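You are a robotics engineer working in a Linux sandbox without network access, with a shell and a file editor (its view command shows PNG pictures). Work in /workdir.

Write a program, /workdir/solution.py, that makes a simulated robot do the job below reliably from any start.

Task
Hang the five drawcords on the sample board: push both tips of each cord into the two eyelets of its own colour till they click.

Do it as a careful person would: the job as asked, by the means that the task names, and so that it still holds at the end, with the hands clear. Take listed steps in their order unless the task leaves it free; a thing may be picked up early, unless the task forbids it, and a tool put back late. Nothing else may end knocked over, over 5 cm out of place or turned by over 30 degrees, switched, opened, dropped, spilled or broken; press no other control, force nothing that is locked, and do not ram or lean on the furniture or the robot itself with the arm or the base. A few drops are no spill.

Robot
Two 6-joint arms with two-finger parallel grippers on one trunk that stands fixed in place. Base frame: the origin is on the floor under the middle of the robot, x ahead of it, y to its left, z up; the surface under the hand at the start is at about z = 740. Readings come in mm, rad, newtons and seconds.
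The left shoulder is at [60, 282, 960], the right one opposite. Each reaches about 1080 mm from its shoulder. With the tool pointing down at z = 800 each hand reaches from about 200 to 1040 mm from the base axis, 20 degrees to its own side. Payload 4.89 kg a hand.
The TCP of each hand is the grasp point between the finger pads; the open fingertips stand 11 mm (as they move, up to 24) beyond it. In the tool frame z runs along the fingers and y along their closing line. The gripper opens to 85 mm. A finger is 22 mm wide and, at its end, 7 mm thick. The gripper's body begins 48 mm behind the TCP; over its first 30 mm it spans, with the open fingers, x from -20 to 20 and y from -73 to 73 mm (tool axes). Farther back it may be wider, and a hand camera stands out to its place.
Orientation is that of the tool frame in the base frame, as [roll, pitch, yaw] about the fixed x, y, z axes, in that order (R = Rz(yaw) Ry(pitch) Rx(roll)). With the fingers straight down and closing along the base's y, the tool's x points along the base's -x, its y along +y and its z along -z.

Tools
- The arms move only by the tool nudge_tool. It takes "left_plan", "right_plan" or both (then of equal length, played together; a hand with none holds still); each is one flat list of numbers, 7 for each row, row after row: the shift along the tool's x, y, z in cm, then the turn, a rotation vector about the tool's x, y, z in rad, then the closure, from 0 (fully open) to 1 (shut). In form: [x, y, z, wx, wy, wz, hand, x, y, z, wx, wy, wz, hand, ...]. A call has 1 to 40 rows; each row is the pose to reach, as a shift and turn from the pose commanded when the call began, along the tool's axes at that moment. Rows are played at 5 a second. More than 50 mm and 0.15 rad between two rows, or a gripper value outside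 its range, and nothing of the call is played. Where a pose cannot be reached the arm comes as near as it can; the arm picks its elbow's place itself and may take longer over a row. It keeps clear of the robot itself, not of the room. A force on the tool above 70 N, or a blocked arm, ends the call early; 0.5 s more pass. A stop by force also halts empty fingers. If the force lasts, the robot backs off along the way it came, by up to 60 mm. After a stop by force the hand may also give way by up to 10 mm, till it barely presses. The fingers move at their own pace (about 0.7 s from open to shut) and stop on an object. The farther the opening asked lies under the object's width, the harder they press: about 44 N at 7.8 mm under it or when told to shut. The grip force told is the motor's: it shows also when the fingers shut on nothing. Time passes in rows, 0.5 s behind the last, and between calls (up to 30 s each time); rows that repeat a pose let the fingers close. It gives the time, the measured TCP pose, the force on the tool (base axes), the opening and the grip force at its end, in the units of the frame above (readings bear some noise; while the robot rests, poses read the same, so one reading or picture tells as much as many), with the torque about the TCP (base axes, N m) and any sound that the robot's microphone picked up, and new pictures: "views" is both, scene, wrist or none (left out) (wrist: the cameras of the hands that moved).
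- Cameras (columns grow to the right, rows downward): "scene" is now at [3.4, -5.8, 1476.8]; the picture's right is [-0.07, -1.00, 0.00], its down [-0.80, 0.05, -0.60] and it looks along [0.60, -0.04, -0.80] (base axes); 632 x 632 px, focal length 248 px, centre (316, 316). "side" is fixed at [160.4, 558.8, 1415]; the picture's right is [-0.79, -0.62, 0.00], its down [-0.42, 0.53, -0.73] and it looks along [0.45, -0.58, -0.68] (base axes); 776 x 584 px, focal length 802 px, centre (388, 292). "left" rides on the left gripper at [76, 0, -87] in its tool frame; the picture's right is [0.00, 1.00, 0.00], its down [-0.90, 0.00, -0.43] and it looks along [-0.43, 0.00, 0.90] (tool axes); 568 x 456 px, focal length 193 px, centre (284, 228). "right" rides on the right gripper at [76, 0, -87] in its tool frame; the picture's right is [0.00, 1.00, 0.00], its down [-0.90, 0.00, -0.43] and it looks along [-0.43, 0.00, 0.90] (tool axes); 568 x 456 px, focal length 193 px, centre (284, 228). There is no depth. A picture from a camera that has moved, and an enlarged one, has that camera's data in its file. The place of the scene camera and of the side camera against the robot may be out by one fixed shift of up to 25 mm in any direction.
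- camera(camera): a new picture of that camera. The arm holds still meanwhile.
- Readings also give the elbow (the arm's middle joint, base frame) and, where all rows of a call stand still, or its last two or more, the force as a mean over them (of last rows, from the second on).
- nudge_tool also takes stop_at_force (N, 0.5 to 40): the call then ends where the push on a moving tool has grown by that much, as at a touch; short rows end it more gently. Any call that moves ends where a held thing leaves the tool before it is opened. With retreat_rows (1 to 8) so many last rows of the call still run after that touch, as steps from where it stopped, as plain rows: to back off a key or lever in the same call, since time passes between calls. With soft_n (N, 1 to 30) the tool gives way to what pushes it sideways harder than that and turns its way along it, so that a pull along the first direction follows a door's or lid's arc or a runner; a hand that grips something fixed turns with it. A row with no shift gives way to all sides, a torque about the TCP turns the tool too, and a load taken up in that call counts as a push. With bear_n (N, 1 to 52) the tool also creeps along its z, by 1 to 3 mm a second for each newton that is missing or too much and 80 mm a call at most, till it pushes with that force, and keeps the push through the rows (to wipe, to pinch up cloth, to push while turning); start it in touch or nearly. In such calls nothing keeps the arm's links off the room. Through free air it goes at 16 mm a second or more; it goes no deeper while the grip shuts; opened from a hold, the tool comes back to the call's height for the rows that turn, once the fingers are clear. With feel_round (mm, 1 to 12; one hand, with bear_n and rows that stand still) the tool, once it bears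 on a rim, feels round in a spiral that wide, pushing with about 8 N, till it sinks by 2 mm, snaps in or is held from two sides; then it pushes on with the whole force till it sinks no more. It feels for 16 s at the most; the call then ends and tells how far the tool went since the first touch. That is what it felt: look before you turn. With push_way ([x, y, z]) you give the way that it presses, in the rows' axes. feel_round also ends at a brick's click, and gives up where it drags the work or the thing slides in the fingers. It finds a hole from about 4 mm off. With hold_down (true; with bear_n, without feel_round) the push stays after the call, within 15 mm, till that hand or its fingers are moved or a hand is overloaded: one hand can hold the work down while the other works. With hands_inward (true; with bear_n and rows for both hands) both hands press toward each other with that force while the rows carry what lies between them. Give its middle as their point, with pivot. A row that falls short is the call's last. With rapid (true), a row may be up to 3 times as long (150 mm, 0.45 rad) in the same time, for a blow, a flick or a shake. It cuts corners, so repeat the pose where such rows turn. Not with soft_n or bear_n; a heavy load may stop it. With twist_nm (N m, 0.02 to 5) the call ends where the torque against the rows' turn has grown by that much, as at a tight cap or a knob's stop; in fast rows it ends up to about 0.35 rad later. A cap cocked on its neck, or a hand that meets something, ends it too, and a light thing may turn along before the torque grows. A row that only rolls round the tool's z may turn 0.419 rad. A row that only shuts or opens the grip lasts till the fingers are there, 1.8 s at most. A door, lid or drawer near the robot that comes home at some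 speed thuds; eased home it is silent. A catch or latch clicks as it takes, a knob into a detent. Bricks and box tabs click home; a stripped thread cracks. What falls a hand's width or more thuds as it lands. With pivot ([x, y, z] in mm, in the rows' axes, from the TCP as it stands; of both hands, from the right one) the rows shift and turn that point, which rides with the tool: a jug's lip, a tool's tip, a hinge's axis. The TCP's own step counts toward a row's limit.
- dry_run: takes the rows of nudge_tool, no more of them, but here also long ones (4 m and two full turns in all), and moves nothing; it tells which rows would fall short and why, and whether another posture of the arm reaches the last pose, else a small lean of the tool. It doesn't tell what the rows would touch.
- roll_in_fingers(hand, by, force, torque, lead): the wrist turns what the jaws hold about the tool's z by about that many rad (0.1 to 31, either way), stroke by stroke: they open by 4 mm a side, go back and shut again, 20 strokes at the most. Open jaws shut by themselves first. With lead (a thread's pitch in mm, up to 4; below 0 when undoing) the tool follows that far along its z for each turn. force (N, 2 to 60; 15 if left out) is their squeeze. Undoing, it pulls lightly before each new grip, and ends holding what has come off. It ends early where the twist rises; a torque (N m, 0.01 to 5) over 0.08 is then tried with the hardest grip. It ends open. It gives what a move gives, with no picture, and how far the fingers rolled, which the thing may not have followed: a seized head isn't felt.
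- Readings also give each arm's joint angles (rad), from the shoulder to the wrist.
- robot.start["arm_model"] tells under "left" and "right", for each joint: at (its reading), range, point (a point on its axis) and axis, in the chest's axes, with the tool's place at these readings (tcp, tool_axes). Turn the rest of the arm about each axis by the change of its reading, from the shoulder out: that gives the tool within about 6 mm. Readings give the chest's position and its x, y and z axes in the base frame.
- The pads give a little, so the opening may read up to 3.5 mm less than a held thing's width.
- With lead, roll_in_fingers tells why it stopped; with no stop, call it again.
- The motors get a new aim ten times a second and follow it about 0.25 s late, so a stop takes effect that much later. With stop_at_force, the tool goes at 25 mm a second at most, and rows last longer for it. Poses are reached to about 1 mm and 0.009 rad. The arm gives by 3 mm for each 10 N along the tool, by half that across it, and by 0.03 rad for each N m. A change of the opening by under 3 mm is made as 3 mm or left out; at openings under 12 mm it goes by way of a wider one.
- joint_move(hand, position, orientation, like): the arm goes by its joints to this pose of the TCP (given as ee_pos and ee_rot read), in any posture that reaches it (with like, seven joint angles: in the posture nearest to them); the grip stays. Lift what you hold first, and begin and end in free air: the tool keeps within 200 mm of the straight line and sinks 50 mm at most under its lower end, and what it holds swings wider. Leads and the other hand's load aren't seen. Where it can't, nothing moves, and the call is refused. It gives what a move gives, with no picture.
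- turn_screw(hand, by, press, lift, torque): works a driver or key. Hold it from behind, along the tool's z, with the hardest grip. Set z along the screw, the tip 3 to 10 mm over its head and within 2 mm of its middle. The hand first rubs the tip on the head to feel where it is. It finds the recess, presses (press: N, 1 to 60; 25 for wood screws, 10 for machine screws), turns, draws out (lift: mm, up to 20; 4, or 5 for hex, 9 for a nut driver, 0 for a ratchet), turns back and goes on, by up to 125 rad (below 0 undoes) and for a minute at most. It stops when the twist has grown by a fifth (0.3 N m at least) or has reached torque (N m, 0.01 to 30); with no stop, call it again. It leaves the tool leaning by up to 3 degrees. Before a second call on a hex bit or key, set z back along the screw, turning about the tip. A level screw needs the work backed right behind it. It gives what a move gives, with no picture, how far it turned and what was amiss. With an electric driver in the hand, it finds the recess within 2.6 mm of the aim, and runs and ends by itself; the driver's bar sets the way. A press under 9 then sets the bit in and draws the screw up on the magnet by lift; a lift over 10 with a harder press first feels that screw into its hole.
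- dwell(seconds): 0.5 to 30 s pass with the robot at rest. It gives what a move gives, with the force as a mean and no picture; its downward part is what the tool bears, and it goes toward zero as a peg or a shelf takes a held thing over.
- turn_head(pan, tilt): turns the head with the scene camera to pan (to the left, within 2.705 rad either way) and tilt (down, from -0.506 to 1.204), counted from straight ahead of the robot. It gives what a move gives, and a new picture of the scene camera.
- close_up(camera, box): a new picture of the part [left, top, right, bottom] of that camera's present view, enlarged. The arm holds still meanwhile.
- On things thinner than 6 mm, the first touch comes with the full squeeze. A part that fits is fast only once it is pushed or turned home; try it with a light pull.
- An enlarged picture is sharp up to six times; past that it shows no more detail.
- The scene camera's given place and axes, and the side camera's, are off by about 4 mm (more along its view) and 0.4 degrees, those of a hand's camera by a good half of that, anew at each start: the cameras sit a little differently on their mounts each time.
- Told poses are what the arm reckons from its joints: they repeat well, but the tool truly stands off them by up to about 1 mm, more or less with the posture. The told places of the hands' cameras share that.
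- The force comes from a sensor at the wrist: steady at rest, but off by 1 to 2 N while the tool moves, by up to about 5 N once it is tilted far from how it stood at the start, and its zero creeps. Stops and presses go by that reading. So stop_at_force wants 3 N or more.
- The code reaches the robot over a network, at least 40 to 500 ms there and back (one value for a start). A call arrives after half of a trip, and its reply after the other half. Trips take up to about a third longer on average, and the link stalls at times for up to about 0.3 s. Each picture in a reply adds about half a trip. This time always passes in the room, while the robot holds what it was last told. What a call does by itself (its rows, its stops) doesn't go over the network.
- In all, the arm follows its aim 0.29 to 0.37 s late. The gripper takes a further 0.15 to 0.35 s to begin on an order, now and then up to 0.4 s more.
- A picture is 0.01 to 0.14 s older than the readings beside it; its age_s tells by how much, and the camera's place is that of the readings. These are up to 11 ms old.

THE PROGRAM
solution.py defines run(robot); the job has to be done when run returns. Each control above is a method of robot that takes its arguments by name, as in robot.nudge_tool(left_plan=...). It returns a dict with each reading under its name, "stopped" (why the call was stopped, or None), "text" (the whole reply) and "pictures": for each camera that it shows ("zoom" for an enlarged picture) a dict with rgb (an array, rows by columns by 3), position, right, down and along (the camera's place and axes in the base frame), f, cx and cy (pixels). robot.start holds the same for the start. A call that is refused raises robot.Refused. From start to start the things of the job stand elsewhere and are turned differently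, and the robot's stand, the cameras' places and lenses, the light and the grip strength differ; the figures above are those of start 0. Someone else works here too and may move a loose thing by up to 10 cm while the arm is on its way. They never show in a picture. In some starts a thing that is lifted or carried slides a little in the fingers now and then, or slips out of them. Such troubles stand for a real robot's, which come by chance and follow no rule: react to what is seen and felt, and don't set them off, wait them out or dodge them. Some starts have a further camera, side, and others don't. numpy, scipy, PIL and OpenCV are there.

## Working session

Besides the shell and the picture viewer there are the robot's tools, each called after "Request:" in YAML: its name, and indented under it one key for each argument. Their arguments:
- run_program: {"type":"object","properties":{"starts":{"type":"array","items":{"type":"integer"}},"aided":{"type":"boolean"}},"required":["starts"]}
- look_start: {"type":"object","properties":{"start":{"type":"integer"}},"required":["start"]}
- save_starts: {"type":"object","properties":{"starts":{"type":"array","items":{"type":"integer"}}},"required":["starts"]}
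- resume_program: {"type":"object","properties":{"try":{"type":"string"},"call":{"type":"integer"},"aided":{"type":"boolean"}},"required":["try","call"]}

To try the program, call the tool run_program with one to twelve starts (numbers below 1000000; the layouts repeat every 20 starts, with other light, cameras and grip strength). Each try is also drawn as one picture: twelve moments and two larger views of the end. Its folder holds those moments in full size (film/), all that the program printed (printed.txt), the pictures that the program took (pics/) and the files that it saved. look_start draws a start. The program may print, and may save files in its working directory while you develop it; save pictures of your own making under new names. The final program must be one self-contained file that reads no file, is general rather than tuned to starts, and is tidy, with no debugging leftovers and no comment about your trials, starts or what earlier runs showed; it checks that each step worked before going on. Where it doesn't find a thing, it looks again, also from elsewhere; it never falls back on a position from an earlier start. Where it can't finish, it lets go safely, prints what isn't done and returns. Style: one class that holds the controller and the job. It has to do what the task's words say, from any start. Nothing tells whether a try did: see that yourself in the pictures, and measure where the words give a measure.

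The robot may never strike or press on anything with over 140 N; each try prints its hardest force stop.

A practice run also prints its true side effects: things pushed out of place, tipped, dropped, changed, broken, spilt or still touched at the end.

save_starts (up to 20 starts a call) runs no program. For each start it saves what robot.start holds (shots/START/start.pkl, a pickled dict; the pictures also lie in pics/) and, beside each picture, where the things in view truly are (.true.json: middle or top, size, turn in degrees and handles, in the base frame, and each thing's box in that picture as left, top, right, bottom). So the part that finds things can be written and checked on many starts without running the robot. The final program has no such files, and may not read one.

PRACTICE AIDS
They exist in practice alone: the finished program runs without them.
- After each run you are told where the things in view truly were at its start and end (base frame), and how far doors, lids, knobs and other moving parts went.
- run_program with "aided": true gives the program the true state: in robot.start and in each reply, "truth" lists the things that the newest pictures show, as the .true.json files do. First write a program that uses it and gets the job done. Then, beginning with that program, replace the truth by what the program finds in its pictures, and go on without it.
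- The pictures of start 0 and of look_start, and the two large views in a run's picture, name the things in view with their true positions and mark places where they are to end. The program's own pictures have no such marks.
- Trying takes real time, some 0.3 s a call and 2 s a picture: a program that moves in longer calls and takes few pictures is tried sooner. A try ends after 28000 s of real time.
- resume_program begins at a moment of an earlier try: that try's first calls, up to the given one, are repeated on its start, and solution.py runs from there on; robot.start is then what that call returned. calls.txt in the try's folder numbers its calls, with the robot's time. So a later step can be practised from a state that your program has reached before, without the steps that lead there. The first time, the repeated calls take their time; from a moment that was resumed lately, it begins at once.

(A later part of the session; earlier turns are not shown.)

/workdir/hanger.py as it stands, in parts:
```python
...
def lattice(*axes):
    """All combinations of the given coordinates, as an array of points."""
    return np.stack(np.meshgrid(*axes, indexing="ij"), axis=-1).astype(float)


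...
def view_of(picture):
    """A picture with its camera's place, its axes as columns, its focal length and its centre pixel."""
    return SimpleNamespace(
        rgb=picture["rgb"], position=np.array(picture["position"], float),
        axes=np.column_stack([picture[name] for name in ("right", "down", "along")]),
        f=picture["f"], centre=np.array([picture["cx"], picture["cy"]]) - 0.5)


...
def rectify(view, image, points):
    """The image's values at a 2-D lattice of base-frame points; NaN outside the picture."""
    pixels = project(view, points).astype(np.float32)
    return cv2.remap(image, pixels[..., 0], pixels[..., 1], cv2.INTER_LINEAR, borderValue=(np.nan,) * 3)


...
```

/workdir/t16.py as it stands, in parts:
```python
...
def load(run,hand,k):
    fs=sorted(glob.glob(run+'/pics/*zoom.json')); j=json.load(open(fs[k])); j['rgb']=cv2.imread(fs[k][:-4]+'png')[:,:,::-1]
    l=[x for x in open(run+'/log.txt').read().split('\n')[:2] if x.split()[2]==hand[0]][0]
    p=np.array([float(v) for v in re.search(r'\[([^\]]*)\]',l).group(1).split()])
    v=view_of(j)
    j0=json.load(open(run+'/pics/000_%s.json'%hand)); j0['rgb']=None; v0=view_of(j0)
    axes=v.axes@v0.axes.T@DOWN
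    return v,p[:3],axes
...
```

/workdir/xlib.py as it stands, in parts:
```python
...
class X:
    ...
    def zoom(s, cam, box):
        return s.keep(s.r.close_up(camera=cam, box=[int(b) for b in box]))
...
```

Request:
run_program:
  starts: [410,412,413,414,416,417,418,419,411,415,405,407]

```text
start 410: the program ran to its end; ended at 654 s after 377 calls; force stops 0; side effects: none; picture: runs/073_start410/film.png
truly, at the start (base frame, mm): red drawcord middle [496.0, 76.0, 743.0]; red cord tip middle [578.0, 111.0, 746.0], turned -81.0 degrees; red cord tip middle [584.0, 69.0, 746.0], turned -81.0 degrees; yellow drawcord middle [532.0, 138.0, 743.0]; yellow cord tip middle [598.0, 188.0, 746.0], turned -55.0 degrees; yellow cord tip middle [622.0, 153.0, 746.0], turned -55.0 degrees; blue drawcord middle [508.0, -94.0, 743.0]; blue cord tip middle [594.0, -71.0, 746.0], turned -89.0 degrees; blue cord tip middle [595.0, -113.0, 746.0], turned -89.0 degrees; white drawcord middle [570.0, -25.0, 743.0]; white cord tip middle [657.0, -6.0, 746.0], turned -91.0 degrees; white cord tip middle [656.0, -48.0, 746.0], turned -91.0 degrees; black drawcord middle [554.0, -211.0, 743.0]; black cord tip middle [642.0, -200.0, 746.0], turned -96.0 degrees; black cord tip middle [637.0, -242.0, 746.0], turned -96.0 degrees; large lock spring middle [500.0, 290.0, 763.0], turned -90.0 degrees
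truly, at the end (base frame, mm): red drawcord middle [599.0, 153.0, 780.0]; red cord tip middle [684.0, 172.0, 792.0], turned -90.0 degrees; red cord tip middle [684.0, 132.0, 792.0], turned -90.0 degrees; yellow drawcord middle [601.0, 89.0, 783.0]; yellow cord tip middle [684.0, 92.0, 792.0], turned -90.0 degrees; yellow cord tip middle [684.0, 52.0, 792.0], turned -90.0 degrees; blue drawcord middle [599.0, -7.0, 781.0]; blue cord tip middle [684.0, 12.0, 792.0], turned -90.0 degrees; blue cord tip middle [684.0, -28.0, 792.0], turned -90.0 degrees; white drawcord middle [599.0, -85.0, 781.0]; white cord tip middle [684.0, -68.0, 792.0], turned -90.0 degrees; white cord tip middle [684.0, -108.0, 792.0], turned -90.0 degrees; black drawcord middle [599.0, -166.0, 781.0]; black cord tip middle [684.0, -148.0, 792.0], turned -90.0 degrees; black cord tip middle [684.0, -188.0, 792.0], turned -90.0 degrees; large lock spring middle [499.0, 290.0, 763.0], turned -90.0 degrees
Setback: the fingers missed the yellow cord
Setback: the yellow cord can't be taken where it was seen
Setback: the yellow cord's tip can't be taken as it lies
All five cords are hung.

start 412: the program ran to its end; ended at 733 s after 381 calls; force stops 0; side effects: none; picture: runs/073_start412/film.png
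truly, at the start (base frame, mm): red drawcord middle [569.0, -3.0, 743.0]; red cord tip middle [647.0, 40.0, 746.0], turned -75.0 degrees; red cord tip middle [658.0, -1.0, 746.0], turned -75.0 degrees; yellow drawcord middle [609.0, 106.0, 743.0]; yellow cord tip middle [696.0, 120.0, 746.0], turned -94.0 degrees; yellow cord tip middle [693.0, 78.0, 746.0], turned -94.0 degrees; blue drawcord middle [607.0, -163.0, 745.0]; blue cord tip middle [691.0, -121.0, 746.0], turned -77.0 degrees; blue cord tip middle [695.0, -189.0, 752.0], turned -92.0 degrees; white drawcord middle [598.0, -66.0, 743.0]; white cord tip middle [682.0, -37.0, 746.0], turned -85.0 degrees; white cord tip middle [686.0, -79.0, 746.0], turned -85.0 degrees; black drawcord middle [633.0, -185.0, 743.0]; black cord tip middle [718.0, -210.0, 746.0], turned -120.0 degrees; black cord tip middle [696.0, -246.0, 746.0], turned -120.0 degrees; large lock spring middle [550.0, 240.0, 763.0], turned -90.0 degrees
truly, at the end (base frame, mm): red drawcord middle [649.0, 103.0, 781.0]; red cord tip middle [734.0, 122.0, 792.0], turned -90.0 degrees; red cord tip middle [734.0, 82.0, 792.0], turned -90.0 degrees; yellow drawcord middle [649.0, 22.0, 781.0]; yellow cord tip middle [734.0, 42.0, 792.0], turned -90.0 degrees; yellow cord tip middle [734.0, 2.0, 792.0], turned -90.0 degrees; blue drawcord middle [649.0, -56.0, 780.0]; blue cord tip middle [734.0, -38.0, 792.0], turned -90.0 degrees; blue cord tip middle [734.0, -77.0, 792.0], turned -91.0 degrees; white drawcord middle [651.0, -142.0, 776.0]; white cord tip middle [734.0, -118.0, 792.0], turned -90.0 degrees; white cord tip middle [734.0, -158.0, 792.0], turned -90.0 degrees; black drawcord middle [649.0, -214.0, 781.0]; black cord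 tip middle [734.0, -198.0, 792.0], turned -90.0 degrees; black cord tip middle [734.0, -238.0, 792.0], turned -91.0 degrees; large lock spring middle [550.0, 240.0, 763.0], turned -90.0 degrees
All five cords are hung.

start 413: the program ran to its end; ended at 638 s after 339 calls; force stops 0; side effects: none; picture: runs/073_start413/film.png
truly, at the start (base frame, mm): red drawcord middle [628.0, 24.0, 743.0]; red cord tip middle [711.0, 54.0, 746.0], turned -84.0 degrees; red cord tip middle [716.0, 12.0, 746.0], turned -84.0 degrees; yellow drawcord middle [584.0, 128.0, 743.0]; yellow cord tip middle [653.0, 185.0, 746.0], turned -64.0 degrees; yellow cord tip middle [671.0, 147.0, 746.0], turned -64.0 degrees; blue drawcord middle [561.0, -127.0, 743.0]; blue cord tip middle [649.0, -109.0, 746.0], turned -92.0 degrees; blue cord tip middle [647.0, -151.0, 746.0], turned -92.0 degrees; white drawcord middle [576.0, -43.0, 743.0]; white cord tip middle [661.0, -18.0, 746.0], turned -87.0 degrees; white cord tip middle [664.0, -60.0, 746.0], turned -87.0 degrees; black drawcord middle [574.0, -269.0, 743.0]; black cord tip middle [651.0, -225.0, 746.0], turned -74.0 degrees; black cord tip middle [663.0, -266.0, 746.0], turned -74.0 degrees; large lock spring middle [550.0, 240.0, 763.0], turned -90.0 degrees
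truly, at the end (base frame, mm): red drawcord middle [649.0, 104.0, 780.0]; red cord tip middle [734.0, 122.0, 792.0], turned -90.0 degrees; red cord tip middle [734.0, 82.0, 792.0], turned -90.0 degrees; yellow drawcord middle [649.0, 23.0, 780.0]; yellow cord tip middle [734.0, 42.0, 792.0], turned -90.0 degrees; yellow cord tip middle [734.0, 2.0, 792.0], turned -90.0 degrees; blue drawcord middle [649.0, -56.0, 781.0]; blue cord tip middle [734.0, -38.0, 792.0], turned -90.0 degrees; blue cord tip middle [734.0, -77.0, 792.0], turned -90.0 degrees; white drawcord middle [649.0, -135.0, 781.0]; white cord tip middle [734.0, -118.0, 792.0], turned -90.0 degrees; white cord tip middle [734.0, -158.0, 792.0], turned -90.0 degrees; black drawcord middle [649.0, -216.0, 780.0]; black cord tip middle [734.0, -198.0, 792.0], turned -90.0 degrees; black cord tip middle [734.0, -238.0, 792.0], turned -90.0 degrees; large lock spring middle [550.0, 240.0, 763.0], turned -90.0 degrees
All five cords are hung.

start 414: the program ran to its end; ended at 469 s after 278 calls; force stops 0; side effects: none; picture: runs/073_start414/film.png
truly, at the start (base frame, mm): red drawcord middle [481.0, 27.0, 743.0]; red cord tip middle [545.0, 88.0, 746.0], turned -60.0 degrees; red cord tip middle [566.0, 52.0, 746.0], turned -60.0 degrees; yellow drawcord middle [637.0, 237.0, 743.0]; yellow cord tip middle [722.0, 262.0, 746.0], turned -87.0 degrees; yellow cord tip middle [724.0, 220.0, 746.0], turned -87.0 degrees; blue drawcord middle [491.0, -76.0, 743.0]; blue cord tip middle [580.0, -79.0, 746.0], turned -106.0 degrees; blue cord tip middle [569.0, -119.0, 746.0], turned -106.0 degrees; white drawcord middle [572.0, -99.0, 746.0]; white cord tip middle [642.0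, -54.0, 746.0], turned -63.0 degrees; white cord tip middle [661.0, -91.0, 746.0], turned -63.0 degrees; black drawcord middle [556.0, -256.0, 743.0]; black cord tip middle [640.0, -226.0, 746.0], turned -84.0 degrees; black cord tip middle [644.0, -268.0, 746.0], turned -84.0 degrees; large lock housing middle [685.0, 375.0, 766.0], turned -90.0 degrees
truly, at the end (base frame, mm): red drawcord middle [598.0, 153.0, 781.0]; red cord tip middle [684.0, 173.0, 792.0], turned -90.0 degrees; red cord tip middle [684.0, 132.0, 792.0], turned -90.0 degrees; yellow drawcord middle [599.0, 73.0, 781.0]; yellow cord tip middle [684.0, 92.0, 792.0], turned -90.0 degrees; yellow cord tip middle [684.0, 52.0, 792.0], turned -90.0 degrees; blue drawcord middle [599.0, -5.0, 781.0]; blue cord tip middle [684.0, 13.0, 792.0], turned -90.0 degrees; blue cord tip middle [684.0, -28.0, 792.0], turned -90.0 degrees; white drawcord middle [601.0, -75.0, 784.0]; white cord tip middle [684.0, -67.0, 792.0], turned -90.0 degrees; white cord tip middle [684.0, -107.0, 792.0], turned -90.0 degrees; black drawcord middle [599.0, -166.0, 781.0]; black cord tip middle [684.0, -147.0, 792.0], turned -90.0 degrees; black cord tip middle [684.0, -188.0, 792.0], turned -90.0 degrees; spring rack middle [500.0, 347.0, 750.0], turned -90.0 degrees
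All five cords are hung.

start 416: the program ran to its end; ended at 692 s after 401 calls; force stops 0; side effects: none; picture: runs/073_start416/film.png
truly, at the start (base frame, mm): red drawcord middle [492.0, 72.0, 743.0]; red cord tip middle [574.0, 107.0, 746.0], turned -81.0 degrees; red cord tip middle [581.0, 66.0, 746.0], turned -81.0 degrees; yellow drawcord middle [498.0, 229.0, 743.0]; yellow cord tip middle [585.0, 208.0, 746.0], turned -117.0 degrees; yellow cord tip middle [566.0, 171.0, 746.0], turned -117.0 degrees; blue drawcord middle [479.0, -70.0, 743.0]; blue cord tip middle [568.0, -67.0, 746.0], turned -102.0 degrees; blue cord tip middle [559.0, -108.0, 746.0], turned -102.0 degrees; white drawcord middle [591.0, -61.0, 743.0]; white cord tip middle [650.0, -58.0, 746.0], turned -61.0 degrees; white cord tip middle [671.0, -94.0, 746.0], turned -61.0 degrees; black drawcord middle [531.0, -161.0, 743.0]; black cord tip middle [618.0, -178.0, 746.0], turned -115.0 degrees; black cord tip middle [601.0, -216.0, 746.0], turned -115.0 degrees; large lock housing middle [685.0, 374.0, 766.0], turned -90.0 degrees
truly, at the end (base frame, mm): red drawcord middle [599.0, 153.0, 780.0]; red cord tip middle [684.0, 172.0, 792.0], turned -90.0 degrees; red cord tip middle [684.0, 132.0, 792.0], turned -90.0 degrees; yellow drawcord middle [599.0, 72.0, 781.0]; yellow cord tip middle [684.0, 92.0, 792.0], turned -90.0 degrees; yellow cord tip middle [684.0, 52.0, 792.0], turned -90.0 degrees; blue drawcord middle [599.0, -6.0, 780.0]; blue cord tip middle [684.0, 12.0, 792.0], turned -90.0 degrees; blue cord tip middle [684.0, -28.0, 792.0], turned -90.0 degrees; white drawcord middle [606.0, -81.0, 773.0]; white cord tip middle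 [684.0, -68.0, 792.0], turned -90.0 degrees; white cord tip middle [684.0, -108.0, 792.0], turned -90.0 degrees; black drawcord middle [599.0, -166.0, 781.0]; black cord tip middle [684.0, -148.0, 792.0], turned -90.0 degrees; black cord tip middle [684.0, -188.0, 792.0], turned -90.0 degrees; large lock spring middle [499.0, 293.0, 763.0], turned -91.0 degrees
All five cords are hung.

start 417: the program ran to its end; ended at 472 s after 280 calls; force stops 0; side effects: none; picture: runs/073_start417/film.png
truly, at the start (base frame, mm): red drawcord middle [562.0, 77.0, 743.0]; red cord tip middle [650.0, 91.0, 746.0], turned -95.0 degrees; red cord tip middle [647.0, 49.0, 746.0], turned -95.0 degrees; yellow drawcord middle [514.0, 210.0, 743.0]; yellow cord tip middle [599.0, 184.0, 746.0], turned -121.0 degrees; yellow cord tip middle [578.0, 148.0, 746.0], turned -121.0 degrees; blue drawcord middle [538.0, -133.0, 743.0]; blue cord tip middle [605.0, -75.0, 746.0], turned -64.0 degrees; blue cord tip middle [624.0, -109.0, 746.0], turned -62.0 degrees; white drawcord middle [575.0, -47.0, 743.0]; white cord tip middle [654.0, -8.0, 746.0], turned -77.0 degrees; white cord tip middle [664.0, -48.0, 746.0], turned -77.0 degrees; black drawcord middle [580.0, -223.0, 743.0]; black cord tip middle [668.0, -210.0, 746.0], turned -95.0 degrees; black cord tip middle [664.0, -252.0, 746.0], turned -95.0 degrees; spring rack middle [500.0, 347.0, 750.0], turned -90.0 degrees
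truly, at the end (base frame, mm): red drawcord middle [599.0, 153.0, 780.0]; red cord tip middle [684.0, 172.0, 792.0], turned -90.0 degrees; red cord tip middle [684.0, 132.0, 792.0], turned -90.0 degrees; yellow drawcord middle [599.0, 74.0, 781.0]; yellow cord tip middle [684.0, 92.0, 792.0], turned -90.0 degrees; yellow cord tip middle [684.0, 52.0, 792.0], turned -90.0 degrees; blue drawcord middle [598.0, -6.0, 780.0]; blue cord tip middle [684.0, 12.0, 792.0], turned -90.0 degrees; blue cord tip middle [684.0, -28.0, 792.0], turned -90.0 degrees; white drawcord middle [599.0, -85.0, 781.0]; white cord tip middle [684.0, -68.0, 792.0], turned -90.0 degrees; white cord tip middle [684.0, -108.0, 792.0], turned -90.0 degrees; black drawcord middle [599.0, -166.0, 780.0]; black cord tip middle [684.0, -148.0, 792.0], turned -90.0 degrees; black cord tip middle [684.0, -188.0, 792.0], turned -90.0 degrees; large lock spring middle [500.0, 366.0, 763.0], turned -90.0 degrees
All five cords are hung.

start 418: the program ran to its end; ended at 559 s after 319 calls; force stops 0; side effects: none; picture: runs/073_start418/film.png
truly, at the start (base frame, mm): red drawcord middle [591.0, 0.0, 743.0]; red cord tip middle [661.0, 54.0, 746.0], turned -66.0 degrees; red cord tip middle [678.0, 16.0, 746.0], turned -66.0 degrees; yellow drawcord middle [576.0, 149.0, 743.0]; yellow cord tip middle [662.0, 169.0, 746.0], turned -91.0 degrees; yellow cord tip middle [662.0, 127.0, 746.0], turned -91.0 degrees; blue drawcord middle [556.0, -127.0, 743.0]; blue cord tip middle [644.0, -116.0, 746.0], turned -96.0 degrees; blue cord tip middle [640.0, -158.0, 746.0], turned -96.0 degrees; white drawcord middle [628.0, -135.0, 751.0]; white cord tip middle [713.0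, -108.0, 746.0], turned -88.0 degrees; white cord tip middle [714.0, -150.0, 746.0], turned -88.0 degrees; black drawcord middle [522.0, -226.0, 743.0]; black cord tip middle [610.0, -224.0, 746.0], turned -102.0 degrees; black cord tip middle [601.0, -265.0, 746.0], turned -102.0 degrees; large lock spring middle [550.0, 240.0, 763.0], turned -90.0 degrees
truly, at the end (base frame, mm): red drawcord middle [649.0, 103.0, 781.0]; red cord tip middle [734.0, 123.0, 792.0], turned -90.0 degrees; red cord tip middle [734.0, 83.0, 792.0], turned -90.0 degrees; yellow drawcord middle [649.0, 22.0, 781.0]; yellow cord tip middle [734.0, 43.0, 792.0], turned -90.0 degrees; yellow cord tip middle [734.0, 2.0, 792.0], turned -90.0 degrees; blue drawcord middle [649.0, -56.0, 781.0]; blue cord tip middle [734.0, -37.0, 792.0], turned -90.0 degrees; blue cord tip middle [734.0, -77.0, 792.0], turned -90.0 degrees; white drawcord middle [649.0, -142.0, 789.0]; white cord tip middle [734.0, -117.0, 792.0], turned -90.0 degrees; white cord tip middle [734.0, -157.0, 792.0], turned -90.0 degrees; black drawcord middle [649.0, -215.0, 782.0]; black cord tip middle [734.0, -197.0, 792.0], turned -90.0 degrees; black cord tip middle [734.0, -237.0, 792.0], turned -90.0 degrees; large lock spring middle [550.0, 240.0, 763.0], turned -90.0 degrees
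All five cords are hung.

start 419: the program ran to its end; ended at 643 s after 354 calls; force stops 0; side effects: none; picture: runs/073_start419/film.png
truly, at the start (base frame, mm): red drawcord middle [519.0, 109.0, 743.0]; red cord tip middle [608.0, 97.0, 746.0], turned -112.0 degrees; red cord tip middle [592.0, 58.0, 746.0], turned -112.0 degrees; yellow drawcord middle [530.0, 231.0, 743.0]; yellow cord tip middle [618.0, 227.0, 746.0], turned -106.0 degrees; yellow cord tip middle [607.0, 187.0, 746.0], turned -106.0 degrees; blue drawcord middle [493.0, -90.0, 743.0]; blue cord tip middle [579.0, -68.0, 746.0], turned -89.0 degrees; blue cord tip middle [580.0, -109.0, 746.0], turned -89.0 degrees; white drawcord middle [559.0, -18.0, 743.0]; white cord tip middle [644.0, 8.0, 746.0], turned -87.0 degrees; white cord tip middle [647.0, -34.0, 746.0], turned -86.0 degrees; black drawcord middle [583.0, -131.0, 743.0]; black cord tip middle [669.0, -98.0, 746.0], turned -102.0 degrees; black cord tip middle [661.0, -139.0, 746.0], turned -102.0 degrees; large lock spring middle [500.0, 290.0, 763.0], turned -90.0 degrees
truly, at the end (base frame, mm): red drawcord middle [599.0, 153.0, 781.0]; red cord tip middle [684.0, 172.0, 792.0], turned -90.0 degrees; red cord tip middle [684.0, 132.0, 792.0], turned -90.0 degrees; yellow drawcord middle [599.0, 74.0, 780.0]; yellow cord tip middle [684.0, 92.0, 792.0], turned -90.0 degrees; yellow cord tip middle [684.0, 52.0, 792.0], turned -90.0 degrees; blue drawcord middle [599.0, -6.0, 781.0]; blue cord tip middle [684.0, 12.0, 792.0], turned -90.0 degrees; blue cord tip middle [684.0, -28.0, 792.0], turned -91.0 degrees; white drawcord middle [599.0, -86.0, 782.0]; white cord tip middle [684.0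, -68.0, 792.0], turned -90.0 degrees; white cord tip middle [684.0, -108.0, 792.0], turned -91.0 degrees; black drawcord middle [608.0, -196.0, 779.0]; black cord tip middle [684.0, -148.0, 792.0], turned -90.0 degrees; black cord tip middle [684.0, -188.0, 792.0], turned -90.0 degrees; large lock spring middle [500.0, 290.0, 763.0], turned -90.0 degrees
Setback: the fingers did not come down on the table
Setback: the fingers did not come down on the table
All five cords are hung.

start 411: the program ran to its end; ended at 947 s after 503 calls; force stops 0; side effects: none; picture: runs/073_start411/film.png
truly, at the start (base frame, mm): red drawcord middle [622.0, 106.0, 743.0]; red cord tip middle [712.0, 94.0, 746.0], turned -121.0 degrees; red cord tip middle [691.0, 58.0, 746.0], turned -121.0 degrees; yellow drawcord middle [563.0, 161.0, 743.0]; yellow cord tip middle [650.0, 180.0, 746.0], turned -91.0 degrees; yellow cord tip middle [649.0, 138.0, 746.0], turned -91.0 degrees; blue drawcord middle [884.0, -64.0, 755.0]; blue cord tip middle [838.0, -25.0, 746.0], turned -42.0 degrees; blue cord tip middle [854.0, -70.0, 752.0], turned -69.0 degrees; white drawcord middle [630.0, -37.0, 743.0]; white cord tip middle [713.0, -69.0, 746.0], turned -125.0 degrees; white cord tip middle [689.0, -104.0, 746.0], turned -125.0 degrees; black drawcord middle [510.0, -155.0, 743.0]; black cord tip middle [599.0, -148.0, 746.0], turned -98.0 degrees; black cord tip middle [593.0, -189.0, 746.0], turned -98.0 degrees; large lock housing middle [735.0, 374.0, 766.0], turned -90.0 degrees
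truly, at the end (base frame, mm): red drawcord middle [651.0, 138.0, 779.0]; red cord tip middle [734.0, 172.0, 792.0], turned -90.0 degrees; red cord tip middle [734.0, 132.0, 792.0], turned -90.0 degrees; yellow drawcord middle [649.0, 74.0, 780.0]; yellow cord tip middle [734.0, 92.0, 792.0], turned -90.0 degrees; yellow cord tip middle [734.0, 53.0, 792.0], turned -91.0 degrees; blue drawcord middle [672.0, -20.0, 771.0]; blue cord tip middle [734.0, 12.0, 792.0], turned -90.0 degrees; blue cord tip middle [734.0, -28.0, 792.0], turned 89.0 degrees; white drawcord middle [649.0, -85.0, 781.0]; white cord tip middle [734.0, -68.0, 792.0], turned -90.0 degrees; white cord tip middle [734.0, -108.0, 792.0], turned -90.0 degrees; black drawcord middle [649.0, -166.0, 781.0]; black cord tip middle [734.0, -148.0, 792.0], turned -90.0 degrees; black cord tip middle [734.0, -188.0, 792.0], turned -90.0 degrees; large lock spring middle [550.0, 290.0, 763.0], turned -90.0 degrees
Setback: the fingers did not come down on the table
Setback: the fingers did not come down on the table
All five cords are hung.

start 415: the program ran to its end; ended at 670 s after 394 calls; force stops 0; side effects: none; picture: runs/073_start415/film.png
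truly, at the start (base frame, mm): red drawcord middle [489.0, 52.0, 743.0]; red cord tip middle [571.0, 86.0, 746.0], turned -81.0 degrees; red cord tip middle [577.0, 45.0, 746.0], turned -81.0 degrees; yellow drawcord middle [497.0, 161.0, 743.0]; yellow cord tip middle [568.0, 214.0, 746.0], turned -67.0 degrees; yellow cord tip middle [585.0, 175.0, 746.0], turned -67.0 degrees; blue drawcord middle [501.0, -95.0, 743.0]; blue cord tip middle [588.0, -73.0, 746.0], turned -90.0 degrees; blue cord tip middle [588.0, -115.0, 746.0], turned -90.0 degrees; white drawcord middle [929.0, -96.0, 761.0]; white cord tip middle [962.0, -68.0, 746.0], turned 34.0 degrees; white cord tip middle [969.0, -43.0, 747.0], turned 33.0 degrees; black drawcord middle [540.0, -207.0, 743.0]; black cord tip middle [628.0, -218.0, 746.0], turned -111.0 degrees; black cord tip middle [613.0, -258.0, 746.0], turned -111.0 degrees; large lock spring middle [500.0, 290.0, 763.0], turned -90.0 degrees
truly, at the end (base frame, mm): red drawcord middle [599.0, 153.0, 781.0]; red cord tip middle [684.0, 172.0, 792.0], turned -90.0 degrees; red cord tip middle [684.0, 132.0, 792.0], turned -90.0 degrees; yellow drawcord middle [599.0, 72.0, 780.0]; yellow cord tip middle [684.0, 92.0, 792.0], turned -90.0 degrees; yellow cord tip middle [684.0, 52.0, 792.0], turned -90.0 degrees; blue drawcord middle [599.0, -6.0, 780.0]; blue cord tip middle [684.0, 12.0, 792.0], turned -90.0 degrees; blue cord tip middle [684.0, -28.0, 792.0], turned -90.0 degrees; white drawcord middle [609.0, -70.0, 776.0]; white cord tip middle [684.0, -68.0, 792.0], turned -91.0 degrees; white cord tip middle [684.0, -108.0, 792.0], turned -91.0 degrees; black drawcord middle [599.0, -166.0, 781.0]; black cord tip middle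 [684.0, -148.0, 792.0], turned -90.0 degrees; black cord tip middle [684.0, -188.0, 792.0], turned -90.0 degrees; large lock spring middle [500.0, 290.0, 763.0], turned -90.0 degrees
All five cords are hung.

start 405: the program ran to its end; ended at 602 s after 338 calls; force stops 0; side effects: none; picture: runs/073_start405/film.png
truly, at the start (base frame, mm): red drawcord middle [503.0, 46.0, 747.0]; red cord tip middle [588.0, 34.0, 746.0], turned 91.0 degrees; red cord tip middle [579.0, 16.0, 747.0], turned 59.0 degrees; yellow drawcord middle [563.0, 165.0, 744.0]; yellow cord tip middle [647.0, 181.0, 746.0], turned -93.0 degrees; yellow cord tip middle [649.0, 162.0, 746.0], turned -78.0 degrees; blue drawcord middle [521.0, -106.0, 743.0]; blue cord tip middle [600.0, -65.0, 746.0], turned -76.0 degrees; blue cord tip middle [610.0, -105.0, 746.0], turned -76.0 degrees; white drawcord middle [567.0, 116.0, 745.0]; white cord tip middle [644.0, 79.0, 746.0], turned -130.0 degrees; white cord tip middle [631.0, 58.0, 746.0], turned -119.0 degrees; black drawcord middle [545.0, -241.0, 743.0]; black cord tip middle [629.0, -214.0, 746.0], turned -85.0 degrees; black cord tip middle [632.0, -256.0, 746.0], turned -85.0 degrees; large lock housing middle [685.0, 374.0, 766.0], turned -90.0 degrees
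truly, at the end (base frame, mm): red drawcord middle [598.0, 150.0, 792.0]; red cord tip middle [684.0, 132.0, 792.0], turned 90.0 degrees; red cord tip middle [683.0, 172.0, 792.0], turned 90.0 degrees; yellow drawcord middle [599.0, 73.0, 781.0]; yellow cord tip middle [684.0, 92.0, 792.0], turned -90.0 degrees; yellow cord tip middle [684.0, 52.0, 792.0], turned -90.0 degrees; blue drawcord middle [598.0, -6.0, 780.0]; blue cord tip middle [684.0, 12.0, 792.0], turned -90.0 degrees; blue cord tip middle [684.0, -28.0, 792.0], turned -90.0 degrees; white drawcord middle [599.0, -86.0, 781.0]; white cord tip middle [684.0, -68.0, 792.0], turned -90.0 degrees; white cord tip middle [684.0, -108.0, 792.0], turned -90.0 degrees; black drawcord middle [599.0, -165.0, 781.0]; black cord tip middle [684.0, -148.0, 792.0], turned -90.0 degrees; black cord tip middle [684.0, -188.0, 792.0], turned -90.0 degrees; large lock spring middle [500.0, 290.0, 763.0], turned -90.0 degrees
Setback: the tip did not click into its eyelet
All five cords are hung.

start 407: the program ran to its end; ended at 739 s after 400 calls; force stops 0; side effects: none; picture: runs/073_start407/film.png
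truly, at the start (base frame, mm): red drawcord middle [482.0, 103.0, 745.0]; red cord tip middle [568.0, 105.0, 746.0], turned -105.0 degrees; red cord tip middle [564.0, 64.0, 746.0], turned -102.0 degrees; yellow drawcord middle [481.0, 161.0, 745.0]; yellow cord tip middle [566.0, 182.0, 746.0], turned -90.0 degrees; yellow cord tip middle [567.0, 151.0, 746.0], turned -83.0 degrees; blue drawcord middle [511.0, -57.0, 743.0]; blue cord tip middle [598.0, -74.0, 746.0], turned -115.0 degrees; blue cord tip middle [580.0, -112.0, 746.0], turned -115.0 degrees; white drawcord middle [550.0, 77.0, 744.0]; white cord tip middle [641.0, 74.0, 746.0], turned -112.0 degrees; white cord tip middle [625.0, 35.0, 746.0], turned -112.0 degrees; black drawcord middle [531.0, -226.0, 743.0]; black cord tip middle [617.0, -204.0, 746.0], turned -89.0 degrees; black cord tip middle [617.0, -246.0, 746.0], turned -89.0 degrees; spring rack middle [500.0, 347.0, 750.0], turned -90.0 degrees
truly, at the end (base frame, mm): red drawcord middle [601.0, 147.0, 775.0]; red cord tip middle [684.0, 172.0, 792.0], turned -90.0 degrees; red cord tip middle [684.0, 132.0, 792.0], turned -90.0 degrees; yellow drawcord middle [599.0, 72.0, 781.0]; yellow cord tip middle [684.0, 92.0, 792.0], turned -90.0 degrees; yellow cord tip middle [684.0, 52.0, 792.0], turned -90.0 degrees; blue drawcord middle [599.0, -6.0, 779.0]; blue cord tip middle [684.0, 12.0, 792.0], turned -90.0 degrees; blue cord tip middle [684.0, -28.0, 792.0], turned -90.0 degrees; white drawcord middle [600.0, -98.0, 781.0]; white cord tip middle [684.0, -68.0, 792.0], turned -90.0 degrees; white cord tip middle [684.0, -108.0, 792.0], turned -90.0 degrees; black drawcord middle [599.0, -166.0, 782.0]; black cord tip middle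 [684.0, -148.0, 792.0], turned -90.0 degrees; black cord tip middle [684.0, -188.0, 792.0], turned -90.0 degrees; large lock spring middle [500.0, 366.0, 763.0], turned -90.0 degrees
All five cords are hung.
```

```bash
cd /workdir && cat > ends.py <<'E'
import sys,glob,cv2,json,numpy as np
from hanger import view_of,project,lattice,rectify
tiles=[]
for run in sorted(glob.glob('runs/%s_*'%sys.argv[1])):
    fs=sorted(glob.glob(run+'/pics/*zoom.json'),key=lambda f:int(f.split('/')[-1].split('_')[0]))[-2:]
    halves=[]
    for f,ys in zip(fs,(np.arange(230,-20,-0.8),np.arange(-20,-280,-0.8))):
        j=json.load(open(f)); j['rgb']=cv2.imread(f[:-4]+'png'); v=view_of(j)
        halves.append(np.nan_to_num(rectify(v,v.rgb.astype('f4'),lattice(np.arange(770,520,-0.8),ys,[790.])[:,:,0])).astype('u1'))
    t=np.hstack(halves); t=(255*(t/255.)**0.75).astype('u1'); cv2.putText(t,run.split('start')[1],(5,300),0,0.8,(0,255,0),2); tiles.append(t)
while len(tiles)%3: tiles.append(tiles[0]*0)
cv2.imwrite('view/a.png',np.vstack([np.hstack(tiles[i:i+3]) for i in range(0,len(tiles),3)]))
E
python3 ends.py 073
```

```text
(no output)
```

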